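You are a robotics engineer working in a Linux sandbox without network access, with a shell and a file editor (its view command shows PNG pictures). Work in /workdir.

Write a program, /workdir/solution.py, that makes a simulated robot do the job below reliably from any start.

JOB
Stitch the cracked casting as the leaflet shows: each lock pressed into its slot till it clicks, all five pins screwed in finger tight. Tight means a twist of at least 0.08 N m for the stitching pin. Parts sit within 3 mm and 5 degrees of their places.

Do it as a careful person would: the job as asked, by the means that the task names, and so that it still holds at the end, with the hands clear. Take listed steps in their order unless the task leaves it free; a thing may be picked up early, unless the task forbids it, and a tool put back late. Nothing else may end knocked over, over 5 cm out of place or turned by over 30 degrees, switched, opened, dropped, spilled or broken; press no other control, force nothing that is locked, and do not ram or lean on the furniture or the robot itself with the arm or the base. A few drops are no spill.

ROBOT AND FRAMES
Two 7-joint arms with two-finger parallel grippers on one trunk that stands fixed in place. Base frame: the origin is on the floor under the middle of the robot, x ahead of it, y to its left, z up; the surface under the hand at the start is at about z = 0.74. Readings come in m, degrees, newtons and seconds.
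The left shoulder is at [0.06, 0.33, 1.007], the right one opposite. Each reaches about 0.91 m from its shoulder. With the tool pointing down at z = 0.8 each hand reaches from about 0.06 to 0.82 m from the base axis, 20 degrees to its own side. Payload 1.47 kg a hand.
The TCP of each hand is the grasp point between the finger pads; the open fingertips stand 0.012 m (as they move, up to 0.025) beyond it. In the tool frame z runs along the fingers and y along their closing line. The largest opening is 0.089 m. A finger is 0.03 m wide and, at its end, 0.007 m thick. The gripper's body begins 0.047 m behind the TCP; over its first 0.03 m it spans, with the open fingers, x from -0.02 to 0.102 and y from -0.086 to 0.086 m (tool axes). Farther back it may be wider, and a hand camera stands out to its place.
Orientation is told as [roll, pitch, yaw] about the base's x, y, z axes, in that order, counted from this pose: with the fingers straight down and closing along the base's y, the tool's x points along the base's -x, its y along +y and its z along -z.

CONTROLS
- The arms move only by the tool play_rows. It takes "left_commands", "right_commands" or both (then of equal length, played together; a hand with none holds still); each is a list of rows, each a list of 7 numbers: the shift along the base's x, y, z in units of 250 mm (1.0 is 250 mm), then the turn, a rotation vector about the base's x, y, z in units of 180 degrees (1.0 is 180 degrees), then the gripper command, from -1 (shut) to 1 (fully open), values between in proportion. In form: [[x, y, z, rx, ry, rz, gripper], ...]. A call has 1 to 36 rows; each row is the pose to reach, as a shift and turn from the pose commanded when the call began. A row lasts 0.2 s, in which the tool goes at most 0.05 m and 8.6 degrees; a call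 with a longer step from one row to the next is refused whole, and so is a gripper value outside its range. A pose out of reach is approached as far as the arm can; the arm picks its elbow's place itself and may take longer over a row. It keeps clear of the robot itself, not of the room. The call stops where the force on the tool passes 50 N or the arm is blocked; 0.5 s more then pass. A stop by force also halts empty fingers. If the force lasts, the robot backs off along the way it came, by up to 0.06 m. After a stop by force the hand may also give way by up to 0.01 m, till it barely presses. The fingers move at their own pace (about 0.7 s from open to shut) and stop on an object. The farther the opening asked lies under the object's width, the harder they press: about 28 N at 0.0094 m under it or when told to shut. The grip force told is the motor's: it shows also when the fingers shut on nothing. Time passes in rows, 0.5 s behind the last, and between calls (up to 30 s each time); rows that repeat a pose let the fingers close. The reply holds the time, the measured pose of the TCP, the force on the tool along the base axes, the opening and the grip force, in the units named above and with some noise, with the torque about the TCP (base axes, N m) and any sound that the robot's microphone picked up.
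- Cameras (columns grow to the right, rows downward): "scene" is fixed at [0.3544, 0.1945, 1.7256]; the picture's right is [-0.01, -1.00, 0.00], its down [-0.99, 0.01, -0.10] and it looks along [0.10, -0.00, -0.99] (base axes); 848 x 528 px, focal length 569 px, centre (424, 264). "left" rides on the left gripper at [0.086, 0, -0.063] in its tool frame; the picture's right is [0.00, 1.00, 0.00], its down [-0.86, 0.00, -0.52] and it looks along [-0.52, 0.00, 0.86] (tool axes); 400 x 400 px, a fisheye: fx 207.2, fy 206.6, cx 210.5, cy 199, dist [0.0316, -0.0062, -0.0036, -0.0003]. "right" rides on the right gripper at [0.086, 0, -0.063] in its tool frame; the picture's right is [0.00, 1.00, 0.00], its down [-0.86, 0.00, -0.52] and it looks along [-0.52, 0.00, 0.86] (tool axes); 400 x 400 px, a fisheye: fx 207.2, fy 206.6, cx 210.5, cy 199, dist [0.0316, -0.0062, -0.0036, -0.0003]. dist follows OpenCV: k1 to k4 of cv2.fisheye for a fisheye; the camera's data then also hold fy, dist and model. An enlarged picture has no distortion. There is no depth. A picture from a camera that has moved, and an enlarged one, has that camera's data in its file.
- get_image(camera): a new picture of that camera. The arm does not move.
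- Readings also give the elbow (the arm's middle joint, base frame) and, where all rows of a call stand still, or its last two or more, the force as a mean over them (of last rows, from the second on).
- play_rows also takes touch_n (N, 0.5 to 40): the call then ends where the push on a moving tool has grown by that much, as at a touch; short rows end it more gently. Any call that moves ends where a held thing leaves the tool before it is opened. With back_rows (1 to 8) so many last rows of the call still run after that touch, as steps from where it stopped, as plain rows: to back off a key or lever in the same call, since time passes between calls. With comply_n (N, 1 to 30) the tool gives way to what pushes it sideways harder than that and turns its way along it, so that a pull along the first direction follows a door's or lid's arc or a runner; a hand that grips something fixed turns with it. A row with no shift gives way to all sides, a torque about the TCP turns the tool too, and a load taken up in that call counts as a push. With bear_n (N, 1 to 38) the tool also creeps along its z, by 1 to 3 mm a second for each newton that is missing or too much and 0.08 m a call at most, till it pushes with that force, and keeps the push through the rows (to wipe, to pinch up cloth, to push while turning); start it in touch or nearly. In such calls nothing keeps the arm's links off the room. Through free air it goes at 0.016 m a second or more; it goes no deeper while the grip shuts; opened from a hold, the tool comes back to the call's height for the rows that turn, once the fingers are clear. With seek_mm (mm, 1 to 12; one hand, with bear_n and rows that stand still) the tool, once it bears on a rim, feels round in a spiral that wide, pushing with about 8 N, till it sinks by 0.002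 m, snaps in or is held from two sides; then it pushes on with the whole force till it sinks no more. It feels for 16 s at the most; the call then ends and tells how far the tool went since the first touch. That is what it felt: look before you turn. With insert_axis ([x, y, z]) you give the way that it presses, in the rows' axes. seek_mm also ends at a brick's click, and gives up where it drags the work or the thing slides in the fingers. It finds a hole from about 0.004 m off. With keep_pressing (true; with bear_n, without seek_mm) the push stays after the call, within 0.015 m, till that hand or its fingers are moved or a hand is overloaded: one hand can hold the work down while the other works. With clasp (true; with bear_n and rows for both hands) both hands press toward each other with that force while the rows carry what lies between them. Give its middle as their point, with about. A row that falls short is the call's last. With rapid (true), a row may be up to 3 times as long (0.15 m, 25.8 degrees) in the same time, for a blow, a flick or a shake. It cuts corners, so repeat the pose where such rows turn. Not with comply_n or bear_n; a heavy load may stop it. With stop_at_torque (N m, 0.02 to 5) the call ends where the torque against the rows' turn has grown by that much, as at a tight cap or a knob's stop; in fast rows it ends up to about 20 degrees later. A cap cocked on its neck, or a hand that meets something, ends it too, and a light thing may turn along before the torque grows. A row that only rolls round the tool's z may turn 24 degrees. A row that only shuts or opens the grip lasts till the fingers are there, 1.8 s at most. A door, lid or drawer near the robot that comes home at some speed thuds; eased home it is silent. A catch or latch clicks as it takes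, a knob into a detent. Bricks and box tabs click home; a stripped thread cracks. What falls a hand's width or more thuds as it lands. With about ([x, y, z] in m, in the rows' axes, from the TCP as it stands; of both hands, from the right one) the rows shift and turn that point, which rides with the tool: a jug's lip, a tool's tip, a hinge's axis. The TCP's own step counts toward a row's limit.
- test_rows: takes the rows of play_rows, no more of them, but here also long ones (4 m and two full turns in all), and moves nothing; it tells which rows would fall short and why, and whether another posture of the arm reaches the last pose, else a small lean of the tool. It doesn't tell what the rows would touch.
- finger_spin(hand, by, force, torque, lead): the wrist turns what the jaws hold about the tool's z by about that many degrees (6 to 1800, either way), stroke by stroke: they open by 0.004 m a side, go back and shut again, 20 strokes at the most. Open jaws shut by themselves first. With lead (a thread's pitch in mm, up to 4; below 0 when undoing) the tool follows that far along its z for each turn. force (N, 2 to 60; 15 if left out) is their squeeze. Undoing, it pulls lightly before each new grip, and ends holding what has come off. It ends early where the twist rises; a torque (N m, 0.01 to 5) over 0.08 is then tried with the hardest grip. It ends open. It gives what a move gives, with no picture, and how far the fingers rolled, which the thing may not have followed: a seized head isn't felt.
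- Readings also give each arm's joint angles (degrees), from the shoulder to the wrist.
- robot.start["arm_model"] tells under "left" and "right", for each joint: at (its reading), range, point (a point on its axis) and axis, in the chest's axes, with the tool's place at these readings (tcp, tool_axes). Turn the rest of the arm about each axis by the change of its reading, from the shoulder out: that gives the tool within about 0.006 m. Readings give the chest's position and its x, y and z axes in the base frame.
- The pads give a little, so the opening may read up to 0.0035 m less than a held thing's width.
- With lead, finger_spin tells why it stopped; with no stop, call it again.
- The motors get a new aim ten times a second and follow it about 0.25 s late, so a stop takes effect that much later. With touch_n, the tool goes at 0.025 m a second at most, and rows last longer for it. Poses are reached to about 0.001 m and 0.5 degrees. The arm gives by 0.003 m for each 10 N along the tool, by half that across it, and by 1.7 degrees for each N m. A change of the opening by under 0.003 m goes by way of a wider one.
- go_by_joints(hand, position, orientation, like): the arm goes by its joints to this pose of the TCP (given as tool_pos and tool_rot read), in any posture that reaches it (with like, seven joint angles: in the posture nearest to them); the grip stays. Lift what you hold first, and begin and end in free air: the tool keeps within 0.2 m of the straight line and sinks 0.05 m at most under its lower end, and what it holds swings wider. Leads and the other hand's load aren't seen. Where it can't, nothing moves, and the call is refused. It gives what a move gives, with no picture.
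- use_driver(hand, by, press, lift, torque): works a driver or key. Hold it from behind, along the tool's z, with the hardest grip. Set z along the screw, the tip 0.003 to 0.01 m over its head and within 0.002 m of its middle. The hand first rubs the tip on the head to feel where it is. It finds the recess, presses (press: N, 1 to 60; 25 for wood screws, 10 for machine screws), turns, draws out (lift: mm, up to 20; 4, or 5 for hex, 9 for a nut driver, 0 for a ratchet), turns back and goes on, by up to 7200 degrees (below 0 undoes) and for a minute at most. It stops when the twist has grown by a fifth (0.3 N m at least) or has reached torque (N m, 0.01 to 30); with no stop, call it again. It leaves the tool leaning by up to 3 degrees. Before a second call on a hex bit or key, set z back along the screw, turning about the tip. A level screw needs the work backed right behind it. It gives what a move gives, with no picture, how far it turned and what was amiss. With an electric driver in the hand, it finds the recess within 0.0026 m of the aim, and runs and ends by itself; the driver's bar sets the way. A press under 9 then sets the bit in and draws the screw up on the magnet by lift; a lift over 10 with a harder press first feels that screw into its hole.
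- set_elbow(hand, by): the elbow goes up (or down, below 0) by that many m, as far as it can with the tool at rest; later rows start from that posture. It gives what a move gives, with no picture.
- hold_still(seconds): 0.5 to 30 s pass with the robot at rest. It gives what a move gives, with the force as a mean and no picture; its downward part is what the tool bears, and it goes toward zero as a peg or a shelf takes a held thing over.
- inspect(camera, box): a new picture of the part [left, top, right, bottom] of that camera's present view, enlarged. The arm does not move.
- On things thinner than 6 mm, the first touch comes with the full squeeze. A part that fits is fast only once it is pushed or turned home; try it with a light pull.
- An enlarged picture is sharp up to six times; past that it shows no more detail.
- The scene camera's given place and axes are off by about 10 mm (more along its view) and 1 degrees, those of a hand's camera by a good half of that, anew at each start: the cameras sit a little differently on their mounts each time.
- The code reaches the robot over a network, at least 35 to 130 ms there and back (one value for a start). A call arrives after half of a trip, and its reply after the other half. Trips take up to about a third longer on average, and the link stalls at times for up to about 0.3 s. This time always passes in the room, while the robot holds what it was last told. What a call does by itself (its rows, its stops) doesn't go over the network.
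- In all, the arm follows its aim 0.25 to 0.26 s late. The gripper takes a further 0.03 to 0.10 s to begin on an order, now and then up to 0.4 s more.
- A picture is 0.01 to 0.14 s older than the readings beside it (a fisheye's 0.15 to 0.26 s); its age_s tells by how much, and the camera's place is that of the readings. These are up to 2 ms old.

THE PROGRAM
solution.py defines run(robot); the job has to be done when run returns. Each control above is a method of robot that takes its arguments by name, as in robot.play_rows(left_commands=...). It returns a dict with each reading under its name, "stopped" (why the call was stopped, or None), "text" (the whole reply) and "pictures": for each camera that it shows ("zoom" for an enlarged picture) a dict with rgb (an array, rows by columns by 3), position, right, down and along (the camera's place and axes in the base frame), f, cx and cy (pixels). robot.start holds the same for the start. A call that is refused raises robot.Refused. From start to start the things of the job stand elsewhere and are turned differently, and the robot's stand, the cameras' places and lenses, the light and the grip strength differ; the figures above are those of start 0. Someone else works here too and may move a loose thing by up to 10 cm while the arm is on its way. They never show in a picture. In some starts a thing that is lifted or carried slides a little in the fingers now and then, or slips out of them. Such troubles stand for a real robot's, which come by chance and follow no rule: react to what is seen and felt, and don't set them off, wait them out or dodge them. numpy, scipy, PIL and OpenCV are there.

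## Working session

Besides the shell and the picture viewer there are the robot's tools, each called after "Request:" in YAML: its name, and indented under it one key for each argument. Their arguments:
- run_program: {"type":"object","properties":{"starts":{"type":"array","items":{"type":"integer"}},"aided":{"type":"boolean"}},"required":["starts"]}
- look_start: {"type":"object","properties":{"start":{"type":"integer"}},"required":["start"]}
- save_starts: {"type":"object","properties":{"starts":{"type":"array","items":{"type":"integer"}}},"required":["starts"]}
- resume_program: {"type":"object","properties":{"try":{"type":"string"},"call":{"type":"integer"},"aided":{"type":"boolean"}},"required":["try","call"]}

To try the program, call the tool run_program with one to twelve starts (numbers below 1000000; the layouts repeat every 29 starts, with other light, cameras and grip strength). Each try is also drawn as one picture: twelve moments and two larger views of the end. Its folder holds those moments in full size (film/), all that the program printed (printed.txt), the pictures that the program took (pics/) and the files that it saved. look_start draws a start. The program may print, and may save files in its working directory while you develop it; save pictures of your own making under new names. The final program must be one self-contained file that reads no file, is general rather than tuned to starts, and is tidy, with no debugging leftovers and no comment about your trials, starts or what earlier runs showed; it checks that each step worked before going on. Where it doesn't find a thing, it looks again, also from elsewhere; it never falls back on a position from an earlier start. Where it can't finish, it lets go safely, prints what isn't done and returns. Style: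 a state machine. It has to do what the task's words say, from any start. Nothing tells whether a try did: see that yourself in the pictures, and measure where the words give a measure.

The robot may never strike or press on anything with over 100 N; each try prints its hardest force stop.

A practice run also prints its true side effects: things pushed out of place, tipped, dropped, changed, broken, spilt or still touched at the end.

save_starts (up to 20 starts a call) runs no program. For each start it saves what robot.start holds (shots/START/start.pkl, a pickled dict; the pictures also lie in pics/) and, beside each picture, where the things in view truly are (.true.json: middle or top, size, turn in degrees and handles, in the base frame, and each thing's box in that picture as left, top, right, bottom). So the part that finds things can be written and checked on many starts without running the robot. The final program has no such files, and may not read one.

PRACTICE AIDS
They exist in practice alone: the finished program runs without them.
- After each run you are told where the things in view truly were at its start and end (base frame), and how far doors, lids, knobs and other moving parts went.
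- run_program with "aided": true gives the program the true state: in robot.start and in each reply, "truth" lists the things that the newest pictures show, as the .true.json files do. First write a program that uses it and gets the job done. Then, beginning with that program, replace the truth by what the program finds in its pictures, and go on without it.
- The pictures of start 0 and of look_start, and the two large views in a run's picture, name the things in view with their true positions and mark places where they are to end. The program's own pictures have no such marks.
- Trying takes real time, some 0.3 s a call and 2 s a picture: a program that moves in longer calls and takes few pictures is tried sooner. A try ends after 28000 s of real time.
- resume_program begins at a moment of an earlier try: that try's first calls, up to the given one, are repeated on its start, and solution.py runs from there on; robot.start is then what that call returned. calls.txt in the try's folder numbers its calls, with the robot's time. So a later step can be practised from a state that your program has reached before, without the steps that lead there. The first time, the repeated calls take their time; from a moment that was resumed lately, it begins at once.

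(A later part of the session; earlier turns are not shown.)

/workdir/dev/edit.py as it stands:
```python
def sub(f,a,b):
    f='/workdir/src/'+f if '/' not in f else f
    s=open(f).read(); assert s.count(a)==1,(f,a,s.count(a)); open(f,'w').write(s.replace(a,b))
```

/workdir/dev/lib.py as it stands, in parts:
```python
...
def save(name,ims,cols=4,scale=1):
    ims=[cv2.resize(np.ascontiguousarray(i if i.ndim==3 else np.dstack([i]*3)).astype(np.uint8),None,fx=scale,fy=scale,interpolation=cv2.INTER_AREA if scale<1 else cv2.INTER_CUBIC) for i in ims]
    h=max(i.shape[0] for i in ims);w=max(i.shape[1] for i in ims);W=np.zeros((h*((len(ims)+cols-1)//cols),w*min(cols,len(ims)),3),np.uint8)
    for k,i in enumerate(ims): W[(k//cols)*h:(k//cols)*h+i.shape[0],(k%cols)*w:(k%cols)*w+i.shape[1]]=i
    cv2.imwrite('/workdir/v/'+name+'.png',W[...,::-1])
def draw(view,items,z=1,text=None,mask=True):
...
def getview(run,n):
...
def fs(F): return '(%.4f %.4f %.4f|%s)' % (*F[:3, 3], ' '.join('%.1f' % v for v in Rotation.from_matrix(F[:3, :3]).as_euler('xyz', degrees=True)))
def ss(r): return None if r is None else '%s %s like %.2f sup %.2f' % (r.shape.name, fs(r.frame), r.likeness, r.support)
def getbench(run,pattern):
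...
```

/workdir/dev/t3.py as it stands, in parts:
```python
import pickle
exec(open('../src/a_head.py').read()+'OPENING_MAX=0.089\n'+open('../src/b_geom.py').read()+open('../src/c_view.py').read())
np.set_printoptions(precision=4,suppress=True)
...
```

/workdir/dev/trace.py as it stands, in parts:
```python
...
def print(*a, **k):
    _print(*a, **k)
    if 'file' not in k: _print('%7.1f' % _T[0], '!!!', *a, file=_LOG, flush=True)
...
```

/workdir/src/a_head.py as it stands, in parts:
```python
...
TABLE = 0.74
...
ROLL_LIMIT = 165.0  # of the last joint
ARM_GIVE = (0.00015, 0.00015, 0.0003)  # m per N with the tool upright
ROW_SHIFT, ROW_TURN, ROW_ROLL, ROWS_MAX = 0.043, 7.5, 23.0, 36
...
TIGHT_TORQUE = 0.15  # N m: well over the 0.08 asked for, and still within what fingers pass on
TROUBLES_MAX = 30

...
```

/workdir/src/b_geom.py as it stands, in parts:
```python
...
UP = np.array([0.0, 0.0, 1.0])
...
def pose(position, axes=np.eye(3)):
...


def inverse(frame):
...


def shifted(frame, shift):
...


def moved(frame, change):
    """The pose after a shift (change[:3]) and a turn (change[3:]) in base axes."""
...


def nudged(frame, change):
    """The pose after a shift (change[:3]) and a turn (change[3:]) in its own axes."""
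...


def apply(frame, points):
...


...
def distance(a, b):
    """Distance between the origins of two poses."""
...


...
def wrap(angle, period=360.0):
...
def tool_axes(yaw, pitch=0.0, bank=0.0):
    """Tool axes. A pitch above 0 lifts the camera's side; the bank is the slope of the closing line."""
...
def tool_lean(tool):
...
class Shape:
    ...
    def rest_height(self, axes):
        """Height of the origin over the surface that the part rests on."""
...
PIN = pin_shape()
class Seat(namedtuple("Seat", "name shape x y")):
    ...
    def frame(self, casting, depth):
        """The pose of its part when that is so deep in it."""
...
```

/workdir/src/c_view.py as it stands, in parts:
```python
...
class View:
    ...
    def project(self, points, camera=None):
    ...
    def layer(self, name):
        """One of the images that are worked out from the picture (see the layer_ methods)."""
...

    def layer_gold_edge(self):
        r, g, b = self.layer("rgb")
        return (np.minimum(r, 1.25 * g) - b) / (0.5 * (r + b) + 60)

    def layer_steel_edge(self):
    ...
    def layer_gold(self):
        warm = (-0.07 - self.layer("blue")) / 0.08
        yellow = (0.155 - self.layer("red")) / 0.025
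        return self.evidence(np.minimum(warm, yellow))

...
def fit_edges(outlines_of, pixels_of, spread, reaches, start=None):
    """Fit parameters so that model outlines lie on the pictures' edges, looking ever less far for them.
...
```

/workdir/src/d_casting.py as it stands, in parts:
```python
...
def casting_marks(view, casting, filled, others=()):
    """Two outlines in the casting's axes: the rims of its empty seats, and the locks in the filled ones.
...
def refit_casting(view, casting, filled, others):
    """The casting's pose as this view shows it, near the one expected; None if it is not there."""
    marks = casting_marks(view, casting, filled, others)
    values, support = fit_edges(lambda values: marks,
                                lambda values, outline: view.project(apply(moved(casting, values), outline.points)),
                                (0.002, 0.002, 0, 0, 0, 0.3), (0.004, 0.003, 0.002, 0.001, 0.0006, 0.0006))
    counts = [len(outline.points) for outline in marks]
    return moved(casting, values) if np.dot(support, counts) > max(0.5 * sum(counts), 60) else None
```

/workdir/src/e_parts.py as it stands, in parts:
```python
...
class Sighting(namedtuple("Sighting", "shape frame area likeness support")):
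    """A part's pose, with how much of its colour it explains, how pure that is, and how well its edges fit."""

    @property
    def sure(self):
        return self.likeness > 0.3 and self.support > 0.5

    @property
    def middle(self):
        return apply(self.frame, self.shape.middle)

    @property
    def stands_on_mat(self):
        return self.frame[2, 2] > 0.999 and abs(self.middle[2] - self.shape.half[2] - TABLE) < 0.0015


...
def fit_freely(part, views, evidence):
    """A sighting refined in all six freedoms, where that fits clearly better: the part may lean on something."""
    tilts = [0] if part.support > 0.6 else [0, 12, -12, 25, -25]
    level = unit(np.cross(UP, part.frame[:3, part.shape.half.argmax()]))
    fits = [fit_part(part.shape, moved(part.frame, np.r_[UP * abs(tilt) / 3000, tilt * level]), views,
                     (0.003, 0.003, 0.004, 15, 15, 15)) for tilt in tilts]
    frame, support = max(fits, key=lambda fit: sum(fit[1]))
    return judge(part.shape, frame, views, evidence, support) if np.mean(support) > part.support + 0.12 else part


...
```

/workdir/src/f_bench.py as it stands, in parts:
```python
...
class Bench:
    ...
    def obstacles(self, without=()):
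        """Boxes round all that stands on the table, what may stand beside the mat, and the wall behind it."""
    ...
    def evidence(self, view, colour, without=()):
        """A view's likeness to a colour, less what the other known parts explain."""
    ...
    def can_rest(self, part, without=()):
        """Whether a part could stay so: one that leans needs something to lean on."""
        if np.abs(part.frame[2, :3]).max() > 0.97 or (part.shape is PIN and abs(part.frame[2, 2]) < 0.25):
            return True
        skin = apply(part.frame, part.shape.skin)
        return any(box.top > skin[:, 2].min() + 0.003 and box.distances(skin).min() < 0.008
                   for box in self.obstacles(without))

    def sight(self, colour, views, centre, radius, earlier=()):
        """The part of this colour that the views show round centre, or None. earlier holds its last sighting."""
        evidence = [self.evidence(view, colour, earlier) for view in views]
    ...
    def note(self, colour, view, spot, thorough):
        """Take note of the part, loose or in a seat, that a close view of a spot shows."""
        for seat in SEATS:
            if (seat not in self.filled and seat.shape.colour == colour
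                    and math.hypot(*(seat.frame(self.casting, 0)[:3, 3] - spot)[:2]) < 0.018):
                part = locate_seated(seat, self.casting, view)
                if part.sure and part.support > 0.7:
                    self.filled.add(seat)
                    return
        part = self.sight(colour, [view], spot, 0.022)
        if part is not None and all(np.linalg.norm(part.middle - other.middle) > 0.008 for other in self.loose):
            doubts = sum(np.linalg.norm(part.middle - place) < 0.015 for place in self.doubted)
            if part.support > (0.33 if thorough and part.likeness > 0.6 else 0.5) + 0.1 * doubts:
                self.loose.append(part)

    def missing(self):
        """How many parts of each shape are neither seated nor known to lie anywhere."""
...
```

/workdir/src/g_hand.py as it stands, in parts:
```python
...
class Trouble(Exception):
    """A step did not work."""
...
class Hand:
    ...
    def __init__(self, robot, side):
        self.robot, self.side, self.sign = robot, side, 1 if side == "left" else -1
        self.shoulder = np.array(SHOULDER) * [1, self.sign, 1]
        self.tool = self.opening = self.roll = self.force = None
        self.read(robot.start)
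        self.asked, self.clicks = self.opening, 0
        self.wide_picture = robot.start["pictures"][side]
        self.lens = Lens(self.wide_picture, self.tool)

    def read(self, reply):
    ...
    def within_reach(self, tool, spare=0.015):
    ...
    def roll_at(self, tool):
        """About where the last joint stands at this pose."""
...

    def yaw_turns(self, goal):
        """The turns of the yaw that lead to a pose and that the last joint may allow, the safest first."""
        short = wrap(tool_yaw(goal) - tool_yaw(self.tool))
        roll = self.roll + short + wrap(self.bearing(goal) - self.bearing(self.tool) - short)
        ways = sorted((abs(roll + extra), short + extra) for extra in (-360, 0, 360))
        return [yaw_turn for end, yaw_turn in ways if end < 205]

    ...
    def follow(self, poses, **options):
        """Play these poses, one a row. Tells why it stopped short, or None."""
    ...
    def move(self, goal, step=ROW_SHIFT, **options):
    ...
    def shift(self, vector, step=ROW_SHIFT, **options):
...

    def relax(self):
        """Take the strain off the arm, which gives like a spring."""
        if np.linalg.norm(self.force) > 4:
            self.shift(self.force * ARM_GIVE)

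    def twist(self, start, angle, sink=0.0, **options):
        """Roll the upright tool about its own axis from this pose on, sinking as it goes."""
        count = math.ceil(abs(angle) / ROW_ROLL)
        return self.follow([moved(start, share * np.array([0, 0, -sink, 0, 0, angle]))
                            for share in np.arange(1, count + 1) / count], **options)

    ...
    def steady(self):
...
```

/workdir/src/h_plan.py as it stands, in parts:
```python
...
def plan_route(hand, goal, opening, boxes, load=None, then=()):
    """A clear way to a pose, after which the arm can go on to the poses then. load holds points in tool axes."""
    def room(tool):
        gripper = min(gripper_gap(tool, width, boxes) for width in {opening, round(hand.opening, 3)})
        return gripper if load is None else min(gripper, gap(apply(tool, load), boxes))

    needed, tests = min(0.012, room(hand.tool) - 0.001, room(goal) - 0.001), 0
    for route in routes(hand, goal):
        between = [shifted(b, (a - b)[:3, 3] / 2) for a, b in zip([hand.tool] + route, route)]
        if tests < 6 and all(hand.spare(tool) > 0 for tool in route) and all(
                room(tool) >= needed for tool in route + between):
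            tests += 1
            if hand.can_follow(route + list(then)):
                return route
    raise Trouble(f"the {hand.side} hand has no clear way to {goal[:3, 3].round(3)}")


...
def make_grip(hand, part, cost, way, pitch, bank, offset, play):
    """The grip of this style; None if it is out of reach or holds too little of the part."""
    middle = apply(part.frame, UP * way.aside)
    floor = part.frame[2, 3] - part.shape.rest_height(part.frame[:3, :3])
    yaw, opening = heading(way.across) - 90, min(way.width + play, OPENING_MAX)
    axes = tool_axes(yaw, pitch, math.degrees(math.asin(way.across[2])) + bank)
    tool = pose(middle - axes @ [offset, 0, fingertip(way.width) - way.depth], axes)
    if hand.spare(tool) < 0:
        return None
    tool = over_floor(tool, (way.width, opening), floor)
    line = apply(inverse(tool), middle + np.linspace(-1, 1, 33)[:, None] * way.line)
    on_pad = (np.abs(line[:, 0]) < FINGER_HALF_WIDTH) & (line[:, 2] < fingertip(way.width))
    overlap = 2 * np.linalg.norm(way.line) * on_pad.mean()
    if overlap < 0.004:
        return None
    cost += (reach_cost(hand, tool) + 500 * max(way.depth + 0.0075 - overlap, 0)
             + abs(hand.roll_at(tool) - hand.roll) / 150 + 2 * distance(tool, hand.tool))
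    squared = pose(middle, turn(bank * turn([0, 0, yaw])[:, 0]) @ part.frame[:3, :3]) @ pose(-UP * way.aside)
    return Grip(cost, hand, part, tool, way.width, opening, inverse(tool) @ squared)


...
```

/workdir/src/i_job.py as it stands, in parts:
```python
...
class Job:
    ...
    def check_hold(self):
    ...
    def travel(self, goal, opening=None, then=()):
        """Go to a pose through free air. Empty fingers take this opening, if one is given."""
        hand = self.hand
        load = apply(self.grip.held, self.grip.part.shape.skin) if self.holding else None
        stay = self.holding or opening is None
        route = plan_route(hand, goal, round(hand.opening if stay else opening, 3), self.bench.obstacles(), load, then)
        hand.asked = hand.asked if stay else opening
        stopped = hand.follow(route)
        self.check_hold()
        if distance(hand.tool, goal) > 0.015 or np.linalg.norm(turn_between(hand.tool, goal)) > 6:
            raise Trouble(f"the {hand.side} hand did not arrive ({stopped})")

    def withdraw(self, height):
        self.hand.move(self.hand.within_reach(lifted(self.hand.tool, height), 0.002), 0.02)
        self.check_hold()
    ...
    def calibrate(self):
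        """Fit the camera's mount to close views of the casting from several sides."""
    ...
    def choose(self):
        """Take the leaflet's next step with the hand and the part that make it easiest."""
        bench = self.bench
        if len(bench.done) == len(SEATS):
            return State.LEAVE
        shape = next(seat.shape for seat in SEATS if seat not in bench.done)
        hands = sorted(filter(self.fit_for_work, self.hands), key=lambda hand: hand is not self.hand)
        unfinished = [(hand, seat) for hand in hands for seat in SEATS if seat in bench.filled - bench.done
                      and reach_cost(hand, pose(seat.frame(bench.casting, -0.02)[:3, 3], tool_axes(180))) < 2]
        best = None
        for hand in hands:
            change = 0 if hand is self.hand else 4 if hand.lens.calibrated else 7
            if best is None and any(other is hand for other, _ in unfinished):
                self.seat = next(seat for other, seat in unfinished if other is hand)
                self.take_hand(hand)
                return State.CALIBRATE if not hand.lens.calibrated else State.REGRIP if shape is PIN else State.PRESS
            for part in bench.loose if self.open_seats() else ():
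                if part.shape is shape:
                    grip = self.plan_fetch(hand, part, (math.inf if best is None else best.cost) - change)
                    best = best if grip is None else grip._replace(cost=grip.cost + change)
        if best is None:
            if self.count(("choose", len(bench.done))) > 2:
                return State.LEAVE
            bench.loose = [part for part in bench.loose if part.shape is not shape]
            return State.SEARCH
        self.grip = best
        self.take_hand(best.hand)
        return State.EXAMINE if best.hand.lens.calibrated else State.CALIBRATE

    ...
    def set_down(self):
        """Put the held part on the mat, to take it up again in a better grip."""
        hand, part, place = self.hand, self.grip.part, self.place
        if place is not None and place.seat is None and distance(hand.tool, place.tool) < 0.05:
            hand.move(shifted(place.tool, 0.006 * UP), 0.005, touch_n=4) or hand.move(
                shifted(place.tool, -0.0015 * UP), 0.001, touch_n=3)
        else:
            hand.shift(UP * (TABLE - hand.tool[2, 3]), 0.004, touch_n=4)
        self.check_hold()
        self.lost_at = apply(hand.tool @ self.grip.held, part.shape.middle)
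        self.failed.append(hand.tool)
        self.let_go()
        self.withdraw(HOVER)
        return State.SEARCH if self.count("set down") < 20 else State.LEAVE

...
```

Request:
run_program:
  starts: [14]
  aided: true

```text
start 14: the program ran to its end; ended at 107 s after 62 calls; force stops 0; side effects: none; picture: runs/014_start14/film.png
truly, at the start (base frame, m): medium stitching lock middle [0.687, 0.32, 0.748], turned -138.0 degrees; long stitching lock middle [0.652, 0.402, 0.748], turned 112.0 degrees; long stitching lock middle [0.762, 0.434, 0.748], turned 117.0 degrees; medium stitching lock middle [0.48, 0.14, 0.748], turned 43.0 degrees; short stitching lock middle [0.551, 0.256, 0.748], turned -126.0 degrees; short stitching lock middle [0.523, 0.425, 0.748], turned 32.0 degrees; stitching pin middle [0.504, -0.15, 0.759], turned -127.0 degrees; stitching pin middle [0.826, -0.172, 0.759], turned -98.0 degrees; stitching pin middle [0.688, -0.254, 0.759], turned 103.0 degrees; stitching pin middle [0.648, -0.25, 0.759], turned 69.0 degrees; stitching pin middle [0.45, -0.198, 0.759], turned -54.0 degrees; steel wire wheel middle [0.477, -0.535, 0.747], turned -73.0 degrees; red nylon wheel middle [0.477, -0.441, 0.747], turned -22.0 degrees; brush head gearbox middle [0.55, -0.685, 0.81], turned -90.0 degrees; red nylon wheel middle [0.582, -0.535, 0.747], turned -5.0 degrees; steel wire wheel middle [0.582, -0.441, 0.747], turned -90.0 degrees
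truly, at the end (base frame, m): medium stitching lock middle [0.687, 0.32, 0.748], turned -138.0 degrees; long stitching lock middle [0.652, 0.402, 0.748], turned 112.0 degrees; long stitching lock middle [0.762, 0.434, 0.748], turned 117.0 degrees; medium stitching lock middle [0.48, 0.14, 0.748], turned 43.0 degrees; short stitching lock middle [0.551, 0.256, 0.748], turned -126.0 degrees; short stitching lock middle [0.523, 0.425, 0.748], turned 32.0 degrees; stitching pin middle [0.504, -0.15, 0.759], turned -127.0 degrees; stitching pin middle [0.826, -0.172, 0.759], turned -98.0 degrees; stitching pin middle [0.688, -0.254, 0.759], turned 103.0 degrees; stitching pin middle [0.648, -0.25, 0.759], turned 69.0 degrees; stitching pin middle [0.45, -0.198, 0.759], turned -54.0 degrees; steel wire wheel middle [0.477, -0.535, 0.747], turned -73.0 degrees; red nylon wheel middle [0.477, -0.441, 0.747], turned -22.0 degrees; brass wire wheel middle [0.477, -0.347, 0.747], turned -56.0 degrees; cracked casting middle [0.632, 0.07, 0.753], turned -90.0 degrees; red nylon wheel middle [0.582, -0.535, 0.747], turned -5.0 degrees
0.2225, 1.2693] roll_at 46
back t 43.8 [0.4801, 0.0477, 0.9297] [0.3, 9.8, 90.0] J [36.4, 35.5, -12.4, 74.3, -162.6, -67.6, 110.2] elbow [0.2384, 0.2137, 1.22] roll_at -60
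joints ['t: 48.5']
joints t 49.6 [0.4201, 0.2, 0.9998] [0.0, 0.0, -180.0] J [12.3, -18.0, 6.8, 129.7, 2.2, 68.2, 18.0] elbow [0.0189, 0.3338, 1.2998] roll_at 20
over t 53.9 [0.4894, -0.0991, 0.931] [-0.3, 10.0, -90.0] J [35.3, 37.0, 18.4, 71.6, -17.2, 81.5, 144.8] elbow [0.2262, 0.1904, 1.21] roll_at 138
pitched t 58.5 [0.4804, -0.0285, 0.8285] [0.5, 54.8, 170.3] J [35.8, 18.3, 11.8, 130.1, -117.1, 36.1, 142.7] elbow [0.1679, 0.2368, 1.2673] roll_at 45
back t 62.8 [0.4797, 0.0484, 0.9308] [0.1, 10.2, 90.0] J [41.0, 35.7, -20.6, 75.3, -157.1, -68.1, 106.3] elbow [0.2342, 0.2058, 1.2147] roll_at -61
joints ['t: 67.7']
joints t 68.8 [0.4001, 0.3296, 1.0499] [-0.1, 0.3, -179.9] J [-4.1, -27.5, 3.4, 129.4, 1.5, 77.8, -1.4] elbow [-0.0279, 0.319, 1.2922] roll_at 0
p2 t 72.4 [0.5018, 0.3295, 0.8384] [-0.4, 54.6, -135.6] J [-77.4, -54.3, 97.5, 155.9, -16.3, -2.2, 94.4] elbow [0.0597, 0.082, 1.17] roll_at 70
back t 75.9 [0.5131, 0.25, 0.932] [-0.1, 10.2, -89.9] J [-85.4, -17.7, 94.6, 120.2, 8.8, 60.4, 94.8] elbow [0.1028, 0.235, 1.2834] roll_at 105
joints ['t: 78.7']
joints t 79.7 [0.4198, 0.2499, 0.9997] [0.1, 0.1, 180.0] J [18.0, -20.9, -4.9, 132.2, -1.7, 68.5, 14.1] elbow [0.0119, 0.3505, 1.301] roll_at 12
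far t 84.7 [0.7726, -0.099, 0.8528] [-0.3, 44.8, 167.9] J [36.4, 61.4, -7.7, 59.9, -30.0, 19.6, 48.1] elbow [0.2898, 0.1674, 1.1008] roll_at 24
seat t 88.0 [0.5689, 0.1355, 0.8579] [0.6, 45.2, -179.7] J [89.2, 36.2, -74.0, 139.6, -41.3, -19.2, 77.0] elbow [0.1134, 0.1482, 1.2332] roll_at 30
find t 92.2 [0.5508, 0.144, 0.9901] [-0.3, 10.0, -90.1] J [74.3, 22.5, -59.3, 96.2, 10.0, 75.3, 103.5] elbow [0.142, 0.2089, 1.2696] roll_at 115
joints ['t: 95.5']
joints t 96.5 [0.4203, 0.2495, 0.9998] [0.2, -0.1, -179.8] J [18.0, -20.7, -4.9, 132.0, -1.6, 68.7, 14.2] elbow [0.0115, 0.3501, 1.2998] roll_at 13
joints pitched ['t: 98.7']
joints pitched t 99.8 [0.42, 0.0999, 0.9797] [-0.1, 54.9, 169.7] J [-13.6, -40.9, 70.1, 159.2, 71.6, -4.0, -18.4] elbow [-0.1029, 0.2416, 1.2409] roll_at 40
pitched t 102.4 [0.4807, -0.025, 0.8296] [-0.2, 55.2, 169.8] J [-76.6, -43.8, 134.2, 136.7, 45.9, -25.9, 17.0] elbow [0.0411, 0.0989, 1.1938] roll_at 45
joints ['t: 105.9']
joints t 107.0 [0.4197, 0.25, 1.0004] [-0.1, 0.1, -180.0] J [17.6, -20.8, -4.4, 132.1, -1.8, 68.6, 14.2] elbow [0.0085, 0.3509, 1.2985] roll_at 13
```

```bash
cd /workdir; head -12 runs/014_start14/printed.txt | cut -c1-260
```

```text
over t 13.5 [0.4892, -0.0992, 0.9302] [0.0, 10.3, -90.0] J [72.1, 41.2, -38.3, 71.7, 16.4, 81.3, 126.4] elbow [0.1628, 0.1248, 1.2028] roll_at 138
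pitched t 18.1 [0.4814, -0.0275, 0.83] [0.2, 54.8, 170.4] J [117.4, 69.8, -83.1, 134.5, -52.8, -26.8, 121.6] elbow [-0.0204, 0.0612, 1.1004] roll_at 46
back t 23.2 [0.4784, 0.0478, 0.9293] [0.0, 10.1, 90.0] J [66.7, 53.7, -73.3, 80.8, -118.7, -83.4, 82.8] elbow [0.2006, 0.1253, 1.1684] roll_at -60
joints ['t: 26.9']
joints t 27.9 [0.4797, 0.0481, 0.9295] [0.0, 0.0, 90.0] J [12.8, 9.5, 22.2, 112.5, -4.2, 58.8, -53.1] elbow [0.151, 0.2895, 1.2893] roll_at -56
over t 34.6 [0.4911, -0.1005, 0.9302] [-0.2, 9.9, -90.1] J [45.9, 36.2, 2.4, 71.4, -8.1, 80.1, 139.7] elbow [0.2047, 0.1754, 1.2138] roll_at 138
pitched t 39.5 [0.4796, -0.0263, 0.83] [0.1, 55.2, 170.1] J [54.1, 17.8, -7.2, 130.0, -116.6, 32.0, 145.9] elbow [0.1456, 0.2225, 1.2693] roll_at 46
back t 43.8 [0.4801, 0.0477, 0.9297] [0.3, 9.8, 90.0] J [36.4, 35.5, -12.4, 74.3, -162.6, -67.6, 110.2] elbow [0.2384, 0.2137, 1.22] roll_at -60
joints ['t: 48.5']
joints t 49.6 [0.4201, 0.2, 0.9998] [0.0, 0.0, -180.0] J [12.3, -18.0, 6.8, 129.7, 2.2, 68.2, 18.0] elbow [0.0189, 0.3338, 1.2998] roll_at 20
over t 53.9 [0.4894, -0.0991, 0.931] [-0.3, 10.0, -90.0] J [35.3, 37.0, 18.4, 71.6, -17.2, 81.5, 144.8] elbow [0.2262, 0.1904, 1.21] roll_at 138
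pitched t 58.5 [0.4804, -0.0285, 0.8285] [0.5, 54.8, 170.3] J [35.8, 18.3, 11.8, 130.1, -117.1, 36.1, 142.7] elbow [0.1679, 0.2368, 1.2673] roll_at 45
```

```bash
cd /workdir/dev; grep -n -B42 "calibrate None" ../runs/013_start5/log.txt | grep -E "look|match" | cut -c1-100; cat > t20.py <<'EOF'
from lib import *
ims=[]
v=getview('013_start2',99); b=getbench('013_start2','0492'); b.loose=[]
f=pose([0.5868,0.1358,0.816])
marks=casting_marks(v,b.casting,b.filled,[(PIN,f)]); print([len(m.points) for m in marks])
values,support=fit_edges(lambda values: marks,lambda values, outline: v.project(apply(moved(b.casting, values), outline.points)),(0.002, 0.002, 0, 0, 0, 0.3), (0.004, 0.003, 0.002, 0.001, 0.0006, 0.0006)); print(values,support)
ims.append(draw(v,[apply(b.casting,m.points) for m in marks]))
v=getview('013_start26',43); ims.append(draw(v,[]))
import re
L=open('../runs/013_start5/log.txt').read().split('calibrate None')[0]; ns=[int(x) for x in re.findall(r'look (\d+)',L)][-6:]
b=getbench('013_start5','0472')
for n in ns:
    v=getview('013_start5',n); ims.append(draw(v,[apply(b.casting,m.points) for m in casting_marks(v,b.casting,b.filled)],text=str(n)))
save('a',ims,4)
EOF
python3 t20.py
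```

```text
650-  804.1    look 60 call 472 [0.642 0.028 0.778]
659-  818.1    look 61 call 479 [0.632 0.02  0.766]
662-  822.7    look 62 call 483 [0.632 0.01  0.766]
666-  826.2    look 63 call 488 [0.632 0.07  0.766]
670-  830.3    look 64 call 493 [0.632 0.07  0.766]
674-  833.8    look 65 call 498 [0.632 0.13  0.766]
678-  839.3    look 66 call 503 [0.632 0.12  0.766]
679-  839.3    match_casting_near 0.52 0.4s
680-  839.3    match_casting_near 0.48 0.4s
681-  839.3    match_casting_near 0.62 0.4s
682-  839.3    match_casting_near 0.53 0.4s
683-  839.3    match_casting_near 0.61 0.4s
684-  839.3    match_casting_near 0.64 0.4s
[0, 51]
[ 0.0006 -0.0002  0.      0.      0.      0.0207] [0.0, 0.9411764740943909]
```

View /workdir/v/a.png

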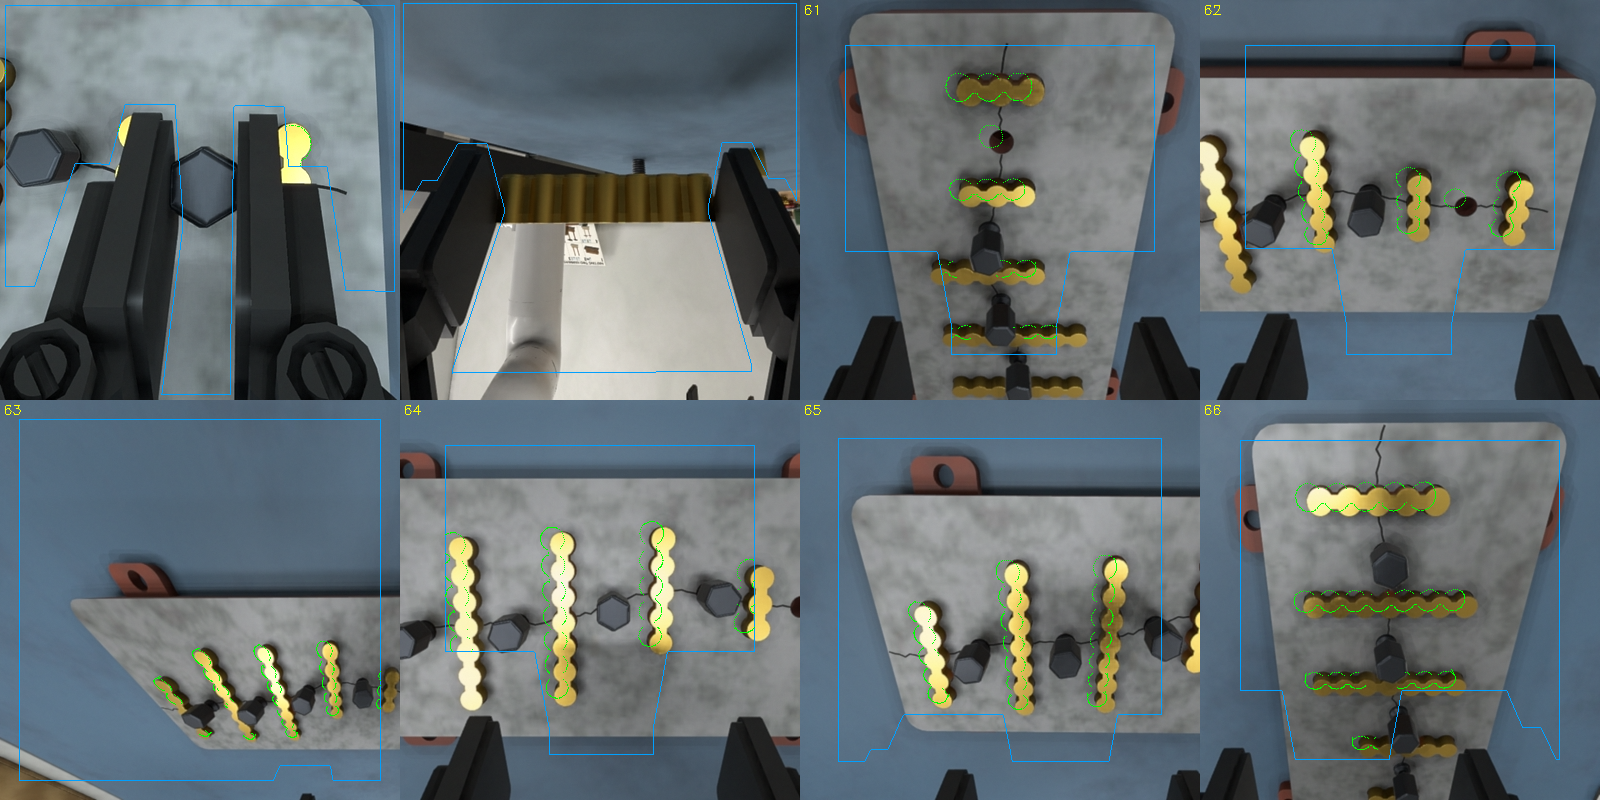

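```bash
cd /workdir/dev; cat > /tmp/ed1.py <<'EOF'
from edit import sub
V='c_view.py'
sub(V,'''    def layer_gold_edge(self):
        r, g, b = self.layer("rgb")
        return (np.minimum(r, 1.25 * g) - b) / (0.5 * (r + b) + 60)
''','''    def layer_glare(self):
        """1 where the light is mirrored so brightly that gold looks white, down to -1."""
        return np.clip((self.layer("rgb")[:2].min(0) - 215) / 25, -1, 1)

    def layer_gold_edge(self):
        r, g, b = self.layer("rgb")
        return np.maximum((np.minimum(r, 1.25 * g) - b) / (0.5 * (r + b) + 60), 0.8 * self.layer("glare") - 0.4)
''')
sub(V,'''        return self.evidence(np.minimum(warm, yellow))''','''        return self.evidence(np.maximum(np.minimum(warm, yellow), 0.65 * self.layer("glare") - 0.35))''')
sub('d_casting.py','''    return moved(casting, values) if np.dot(support, counts) > max(0.5 * sum(counts), 60) else None''','''    if sum(counts) < 30:
        return casting
    return moved(casting, values) if np.dot(support, counts) > 0.5 * sum(counts) else None''')
sub('e_parts.py','''    """A sighting refined in all six freedoms, where that fits clearly better: the part may lean on something."""
    tilts = [0] if part.support > 0.6 else [0, 12, -12, 25, -25]
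''','''    """A sighting refined in all six freedoms, where that fits clearly better: the part may lean on something."""
    if part.support > 0.65:
        return part
''')
sub('e_parts.py','''for tilt in tilts]''','''for tilt in (0, 12, -12, 25, -25)]''')
B='f_bench.py'
sub(B,'''        if np.abs(part.frame[2, :3]).max() > 0.97 or (part.shape is PIN and abs(part.frame[2, 2]) < 0.25):
            return True
        skin = apply(part.frame, part.shape.skin)
''','''        skin = apply(part.frame, part.shape.skin)
        if skin[:, 2].min() < TABLE - 0.002:
            return False
        if np.abs(part.frame[2, :3]).max() > 0.97 or (part.shape is PIN and abs(part.frame[2, 2]) < 0.25):
            return True
''')
sub(B,'''            if part.support > (0.33 if thorough and part.likeness > 0.6 else 0.5) + 0.1 * doubts:''','''            wanted = thorough and part.likeness > 0.6 and part.shape in self.missing()
            if part.support > (0.33 if wanted else 0.5) + 0.1 * doubts:''')
sub('h_plan.py','''    floor = part.frame[2, 3] - part.shape.rest_height(part.frame[:3, :3])''','''    floor = max(part.frame[2, 3] - part.shape.rest_height(part.frame[:3, :3]), TABLE)''')
J='i_job.py'
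sub(J,'''            bench.loose = [part for part in bench.loose if part.shape is not shape]''','''            bench.loose = [part for part in bench.loose if part.shape.colour != shape.colour]''')
sub(J,'''        stay = self.holding or opening is None
        route = plan_route(hand, goal, round(hand.opening if stay else opening, 3), self.bench.obstacles(), load, then)
        hand.asked''','''        stay = self.holding or opening is None
        needs = (goal, round(hand.opening if stay else opening, 3), self.bench.obstacles(), load, then)
        route = None if hand.flipped and tool_lean(goal) < 20 else plan_route(hand, *needs)
        if route is None and not hand.at_ease:
            hand.unwind()
            self.check_hold()
            route = plan_route(hand, *needs)
        if route is None:
            raise Trouble(f"the {hand.side} hand has no clear way to {goal[:3, 3].round(3)}")
        hand.asked''')
sub('h_plan.py','''    raise Trouble(f"the {hand.side} hand has no clear way to {goal[:3, 3].round(3)}")
''','''    return None
''')
sub('h_plan.py','''"""A clear way to a pose, after which the arm can go on to the poses then. load holds points in tool axes."""''','''"""A clear way to a pose and on to the poses then, or None. load holds points in tool axes."""''')
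H='g_hand.py'
sub(H,'''    def yaw_turns(self''','''    @property
    def flipped(self):
        """Whether the wrist has turned over, as it may where the tool passes the line of the forearm."""
        return abs(wrap(self.roll - self.roll_at(self.tool))) > 70

    @property
    def at_ease(self):
        return distance(self.tool, self.ease) < 0.01 and not self.flipped

    def yaw_turns(self''')
sub(H,'''        self.tool = self.opening = self.roll = self.force = None''','''        self.ease = pose([0.42, 0.25 * self.sign, 1.0], tool_axes(180))
        self.tool = self.opening = self.roll = self.force = None''')
sub(H,'''    def relax(self):''','''    def unwind(self):
        """Rise clear of the work, and go by the joints into the arm's plain posture."""
        for height in (0.87, 0.95):
            self.move(self.within_reach(shifted(self.tool, UP * max(height - self.tool[2, 3], 0)), 0.004))
        self.shift([min(0.48 - self.tool[0, 3], 0), 0, 0])
        if self.tool[2, 3] < 0.9:
            raise Trouble(f"the {self.side} hand cannot rise")
        self.call("go_by_joints", hand=self.side, position=self.ease[:3, 3].tolist(), orientation=[0, 0, 180],
                  like=PLAIN_POSTURE)
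        self.steady()

    def relax(self):''')
sub(H,'''        """Roll the upright tool about its own axis from this pose on, sinking as it goes."""
        count = math.ceil(abs(angle) / ROW_ROLL)
        return self.follow([moved(start, share * np.array([0, 0, -sink, 0, 0, angle]))
                            for share in np.arange(1, count + 1) / count], **options)''','''        """Roll the upright tool about its own axis from this pose on, sinking as it goes."""
        count = math.ceil(abs(angle) / ROW_ROLL)
        return self.follow([moved(start, share * np.array([0, 0, -sink, 0, 0, angle]))
                            for share in np.arange(int(start is self.tool), count + 1) / count], **options)''')
sub('a_head.py','''ARM_GIVE =''','''PLAIN_POSTURE = [0, -20, 0, 130, 0, 70, 0]  # joint angles with the elbow up and the wrist bent down
ARM_GIVE =''')
sub('a_head.py','''TROUBLES_MAX = 30''','''TROUBLES_MAX = 50''')
sub(J,'''self.count("set down") < 20''','''self.count("set down") < 30''')
EOF
python3 - < /tmp/ed1.py; cat > t21.py <<'EOF'
from lib import *
import re
_fe=fit_edges
def fit_edges(*a,**k):
    r=_fe(*a,**k)
    if len(r[0])==12: print('   support',np.round(r[1],2))
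    return r
for run in ('013_start5','013_start3','013_start0','012_start3'):
    L=open('../runs/%s/log.txt'%run).read().split('== CALIBRATE right')[1:]
    for seg in L[:2]:
        call=int(seg.split()[1]); seg=seg.split('==')[0]; ns=[int(x) for x in re.findall(r'look (\d+)',seg)]
        snaps=sorted(int(f.split('/')[-1][1:5]) for f in glob.glob('../runs/%s/b*.pkl'%run)); b=getbench(run,'%04d'%[s for s in snaps if s<=call][-1])
        vs=[getview(run,n) for n in ns]
        if not vs: continue
        for v in vs: v.lens=vs[0].lens
        c=calibrate(vs[0].lens,vs,b.casting,0.0003,b.filled); print(run,call,len(b.filled),c is not None and fs(inverse(vs[0].lens.given)@vs[0].lens.mount))
b=getbench('013_start0','0123')
for n in (31,33,39):
    v=getview('013_start0',n); print(ss(b.sight('gold',[v],v.d['point'],0.022)))
EOF
python3 t21.py
```

```text
013_start5 474 10 False
013_start5 503 10 False
013_start3 451 10 (0.0021 0.0028 -0.0028|-1.0 -1.3 0.4)
013_start0 201 3 (0.0040 0.0049 -0.0004|-0.3 -0.8 -0.0)
012_start3 421 10 (0.0021 0.0028 -0.0025|-0.9 -1.3 0.4)
012_start3 445 10 (0.0016 0.0025 -0.0025|-1.0 -1.1 0.4)
medium lock (0.4524 0.3622 0.7480|0.0 0.0 85.6) like 0.49 sup 0.70
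medium lock (0.4515 0.3625 0.7480|0.0 0.0 85.3) like 0.90 sup 0.72
medium lock (0.4512 0.3635 0.7478|0.0 0.0 86.9) like 0.83 sup 0.58
```

```bash
cd /workdir/dev; cat > t21.py <<'EOF'
from lib import *
import re, lib
_fe=fit_edges; last=[None]
def fe(*a,**k):
    r=_fe(*a,**k)
    if len(r[0])==12: print('   support',np.round(r[1],2),'start',np.round(a[4][:6]*[1000,1000,1000,1,1,1],1),'end',np.round(r[0][:6]*[1000,1000,1000,1,1,1],1)); last[0]=r[0]
    return r
lib.fit_edges=fe; ims=[]
for run in sys.argv[1:]:
    L=open('../runs/%s/log.txt'%run).read().split('== CALIBRATE right')[1:]
    for seg in L[:2]:
        call=int(seg.split()[1]); seg=seg.split('==')[0]; ns=[int(x) for x in re.findall(r'look (\d+)',seg)]
        snaps=sorted(int(f.split('/')[-1][1:5]) for f in glob.glob('../runs/%s/b*.pkl'%run)); b=getbench(run,'%04d'%[s for s in snaps if s<=call][-1])
        vs=[getview(run,n) for n in ns]
        if not vs: continue
        for v in vs: v.lens=vs[0].lens
        c=calibrate(vs[0].lens,vs,b.casting,0.0003,b.filled); print(run,call,len(b.filled),c is not None and fs(inverse(vs[0].lens.given)@vs[0].lens.mount),fs(b.casting))
        vs[0].lens.mount=nudged(vs[0].lens.given,last[0][:6]); c=moved(b.casting,last[0][6:])
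        if len(ims)<6: ims+=[draw(v,[apply(c,m.points) for m in casting_marks(v,c,b.filled)]) for v in vs]
save('a',ims,3)
EOF
python3 t21.py 013_start5 013_start3; grep refit ../runs/013_start5/log.txt | cut -c1-90 | tail -22
```

```text
   support [0.72 0.62 0.55 0.37 0.53 0.64] start [-9.5 -5.5  6.7 -0.   1.6  0.3] end [-3.  -3.9  3.7 -0.2 -0.4 -0.3]
013_start5 474 10 False (0.6317 0.0702 0.7660|0.0 0.0 0.4)
   support [0.71 0.59 0.64 0.44 0.63 0.57] start [-4.2 -3.3  6.   0.7 -0.1 -0.1] end [-2.7 -4.3  4.  -0.3 -0.4 -0.2]
013_start5 503 10 False (0.6317 0.0702 0.7660|0.0 0.0 0.4)
   support [0.74 0.73 0.68 0.58 0.69 0.7 ] start [-2.5  2.   0.  -0.2 -0.1  0.9] end [ 2.1  2.8 -2.8 -1.  -1.3  0.4]
013_start3 451 10 (0.0021 0.0028 -0.0028|-1.0 -1.3 0.4) (0.6321 0.0703 0.7660|0.0 0.0 -0.1)
  192.6    refit_casting ([-0.07, -0.09, 0.0], np.float64(0.16)) 0.1s
  219.1    refit_casting ([0.12, 0.06, 0.0], np.float64(0.06)) 0.1s
  235.6    refit_casting ([-0.66, 0.0, 0.0], np.float64(-0.42)) 0.1s
  251.1    refit_casting ([0.53, -0.23, 0.0], np.float64(0.03)) 0.1s
  269.4    refit_casting ([-0.14, 0.2, 0.0], np.float64(0.14)) 0.0s
  285.6    refit_casting ([-0.2, -0.17, 0.0], np.float64(0.17)) 0.1s
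  302.8    refit_casting ([0.21, 0.06, 0.0], np.float64(-0.13)) 0.1s
  319.1    refit_casting ([0.18, 0.3, 0.0], np.float64(0.08)) 0.1s
  345.0    refit_casting ([0.02, -0.06, 0.0], np.float64(-0.14)) 0.1s
  435.1    refit_casting ([0.39, -0.11, 0.0], np.float64(0.1)) 0.1s
  460.4    refit_casting ([-0.67, -0.1, 0.0], np.float64(0.1)) 0.1s
  546.6    refit_casting ([0.36, -0.1, 0.0], np.float64(0.03)) 0.1s
  571.2    refit_casting ([-0.16, 0.12, 0.0], np.float64(-0.03)) 0.1s
  588.4    refit_casting ([-0.1, -0.04, 0.0], np.float64(0.0)) 0.1s
  673.3    refit_casting ([0.14, 0.05, 0.0], np.float64(-0.02)) 0.1s
  693.5    refit_casting ([-0.24, -0.29, 0.0], np.float64(0.01)) 0.1s
  707.8    refit_casting ([-0.23, 0.43, 0.0], np.float64(-0.01)) 0.1s
  727.7    refit_casting ([0.06, -0.35, 0.0], np.float64(-0.03)) 0.1s
  804.1    refit_casting ([-0.03, 0.42, 0.0], np.float64(0.16)) 0.1s
  894.9    refit_casting ([-0.2, -0.35, 0.0], np.float64(-0.1)) 0.1s
  909.7    refit_casting ([-0.09, 0.03, 0.0], np.float64(0.04)) 0.0s
  993.7    refit_casting ([0.28, 0.09, 0.0], np.float64(-0.13)) 0.1s
```

View /workdir/v/a.png

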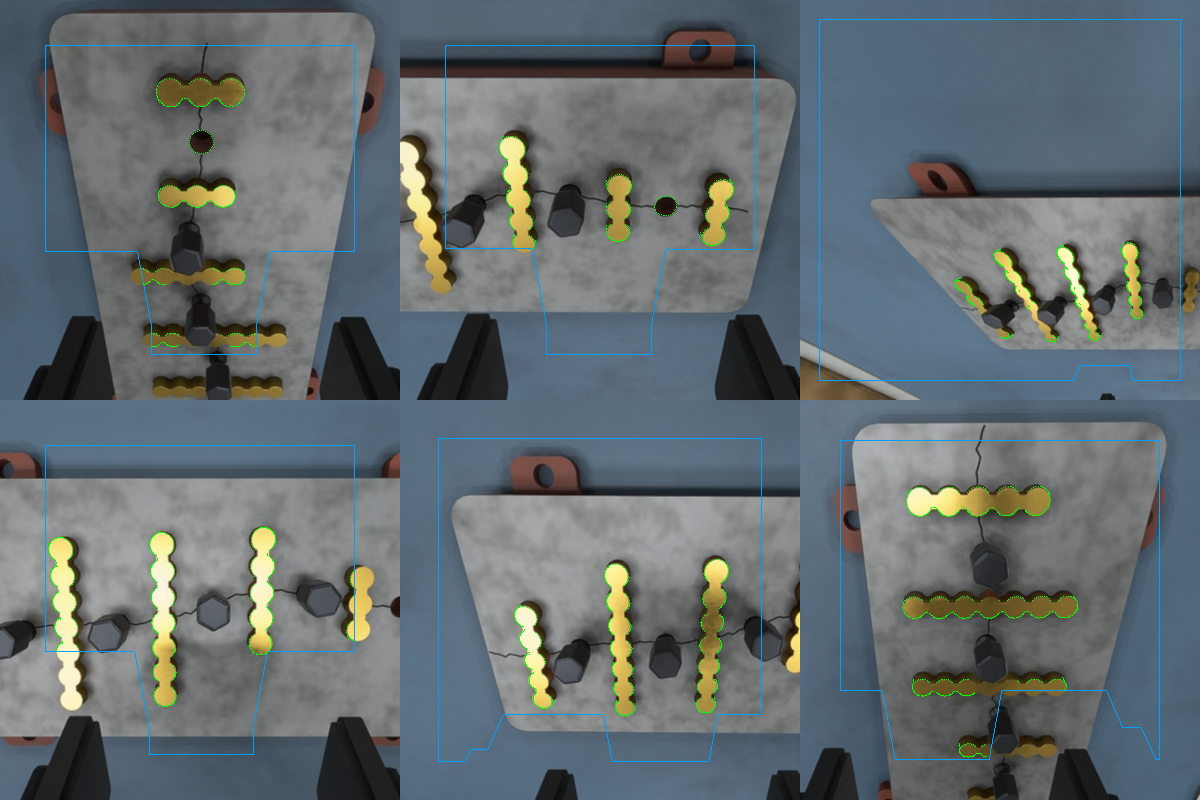

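```bash
cd /workdir; wc -l src/*; ls runs | tail -20; cat dev/build.py
```

```text
   48 src/a_head.py
  235 src/b_geom.py
  240 src/c_view.py
  130 src/d_casting.py
  144 src/e_parts.py
  183 src/f_bench.py
  182 src/g_hand.py
  266 src/h_plan.py
  515 src/i_job.py
 1943 total
009_start27
009_start5
009_start9
010_start0
011_start0
011_start14
011_start27
012_start0
012_start1
012_start27
012_start3
013_start0
013_start1
013_start14
013_start2
013_start26
013_start27
013_start3
013_start5
014_start14
"""python3 dev/build.py [final | key=value ... | +extra.py]"""
import sys,glob
src=''.join(open(f).read() for f in sorted(glob.glob('/workdir/src/[a-z]_*.py')))
if sys.argv[1:]!=['final']:
    opt=dict(a.split('=',1) for a in sys.argv[1:] if not a.startswith('+'))
    src+=open('/workdir/dev/trace.py').read().replace('OPTIONS',repr(opt))
    for a in sys.argv[1:]:
        if a.startswith('+'): src+='\n'+open('/workdir/dev/'+a[1:]).read()
compile(src,'solution.py','exec'); open('/workdir/solution.py','w').write(src); print(len(src.splitlines()),'lines')
```

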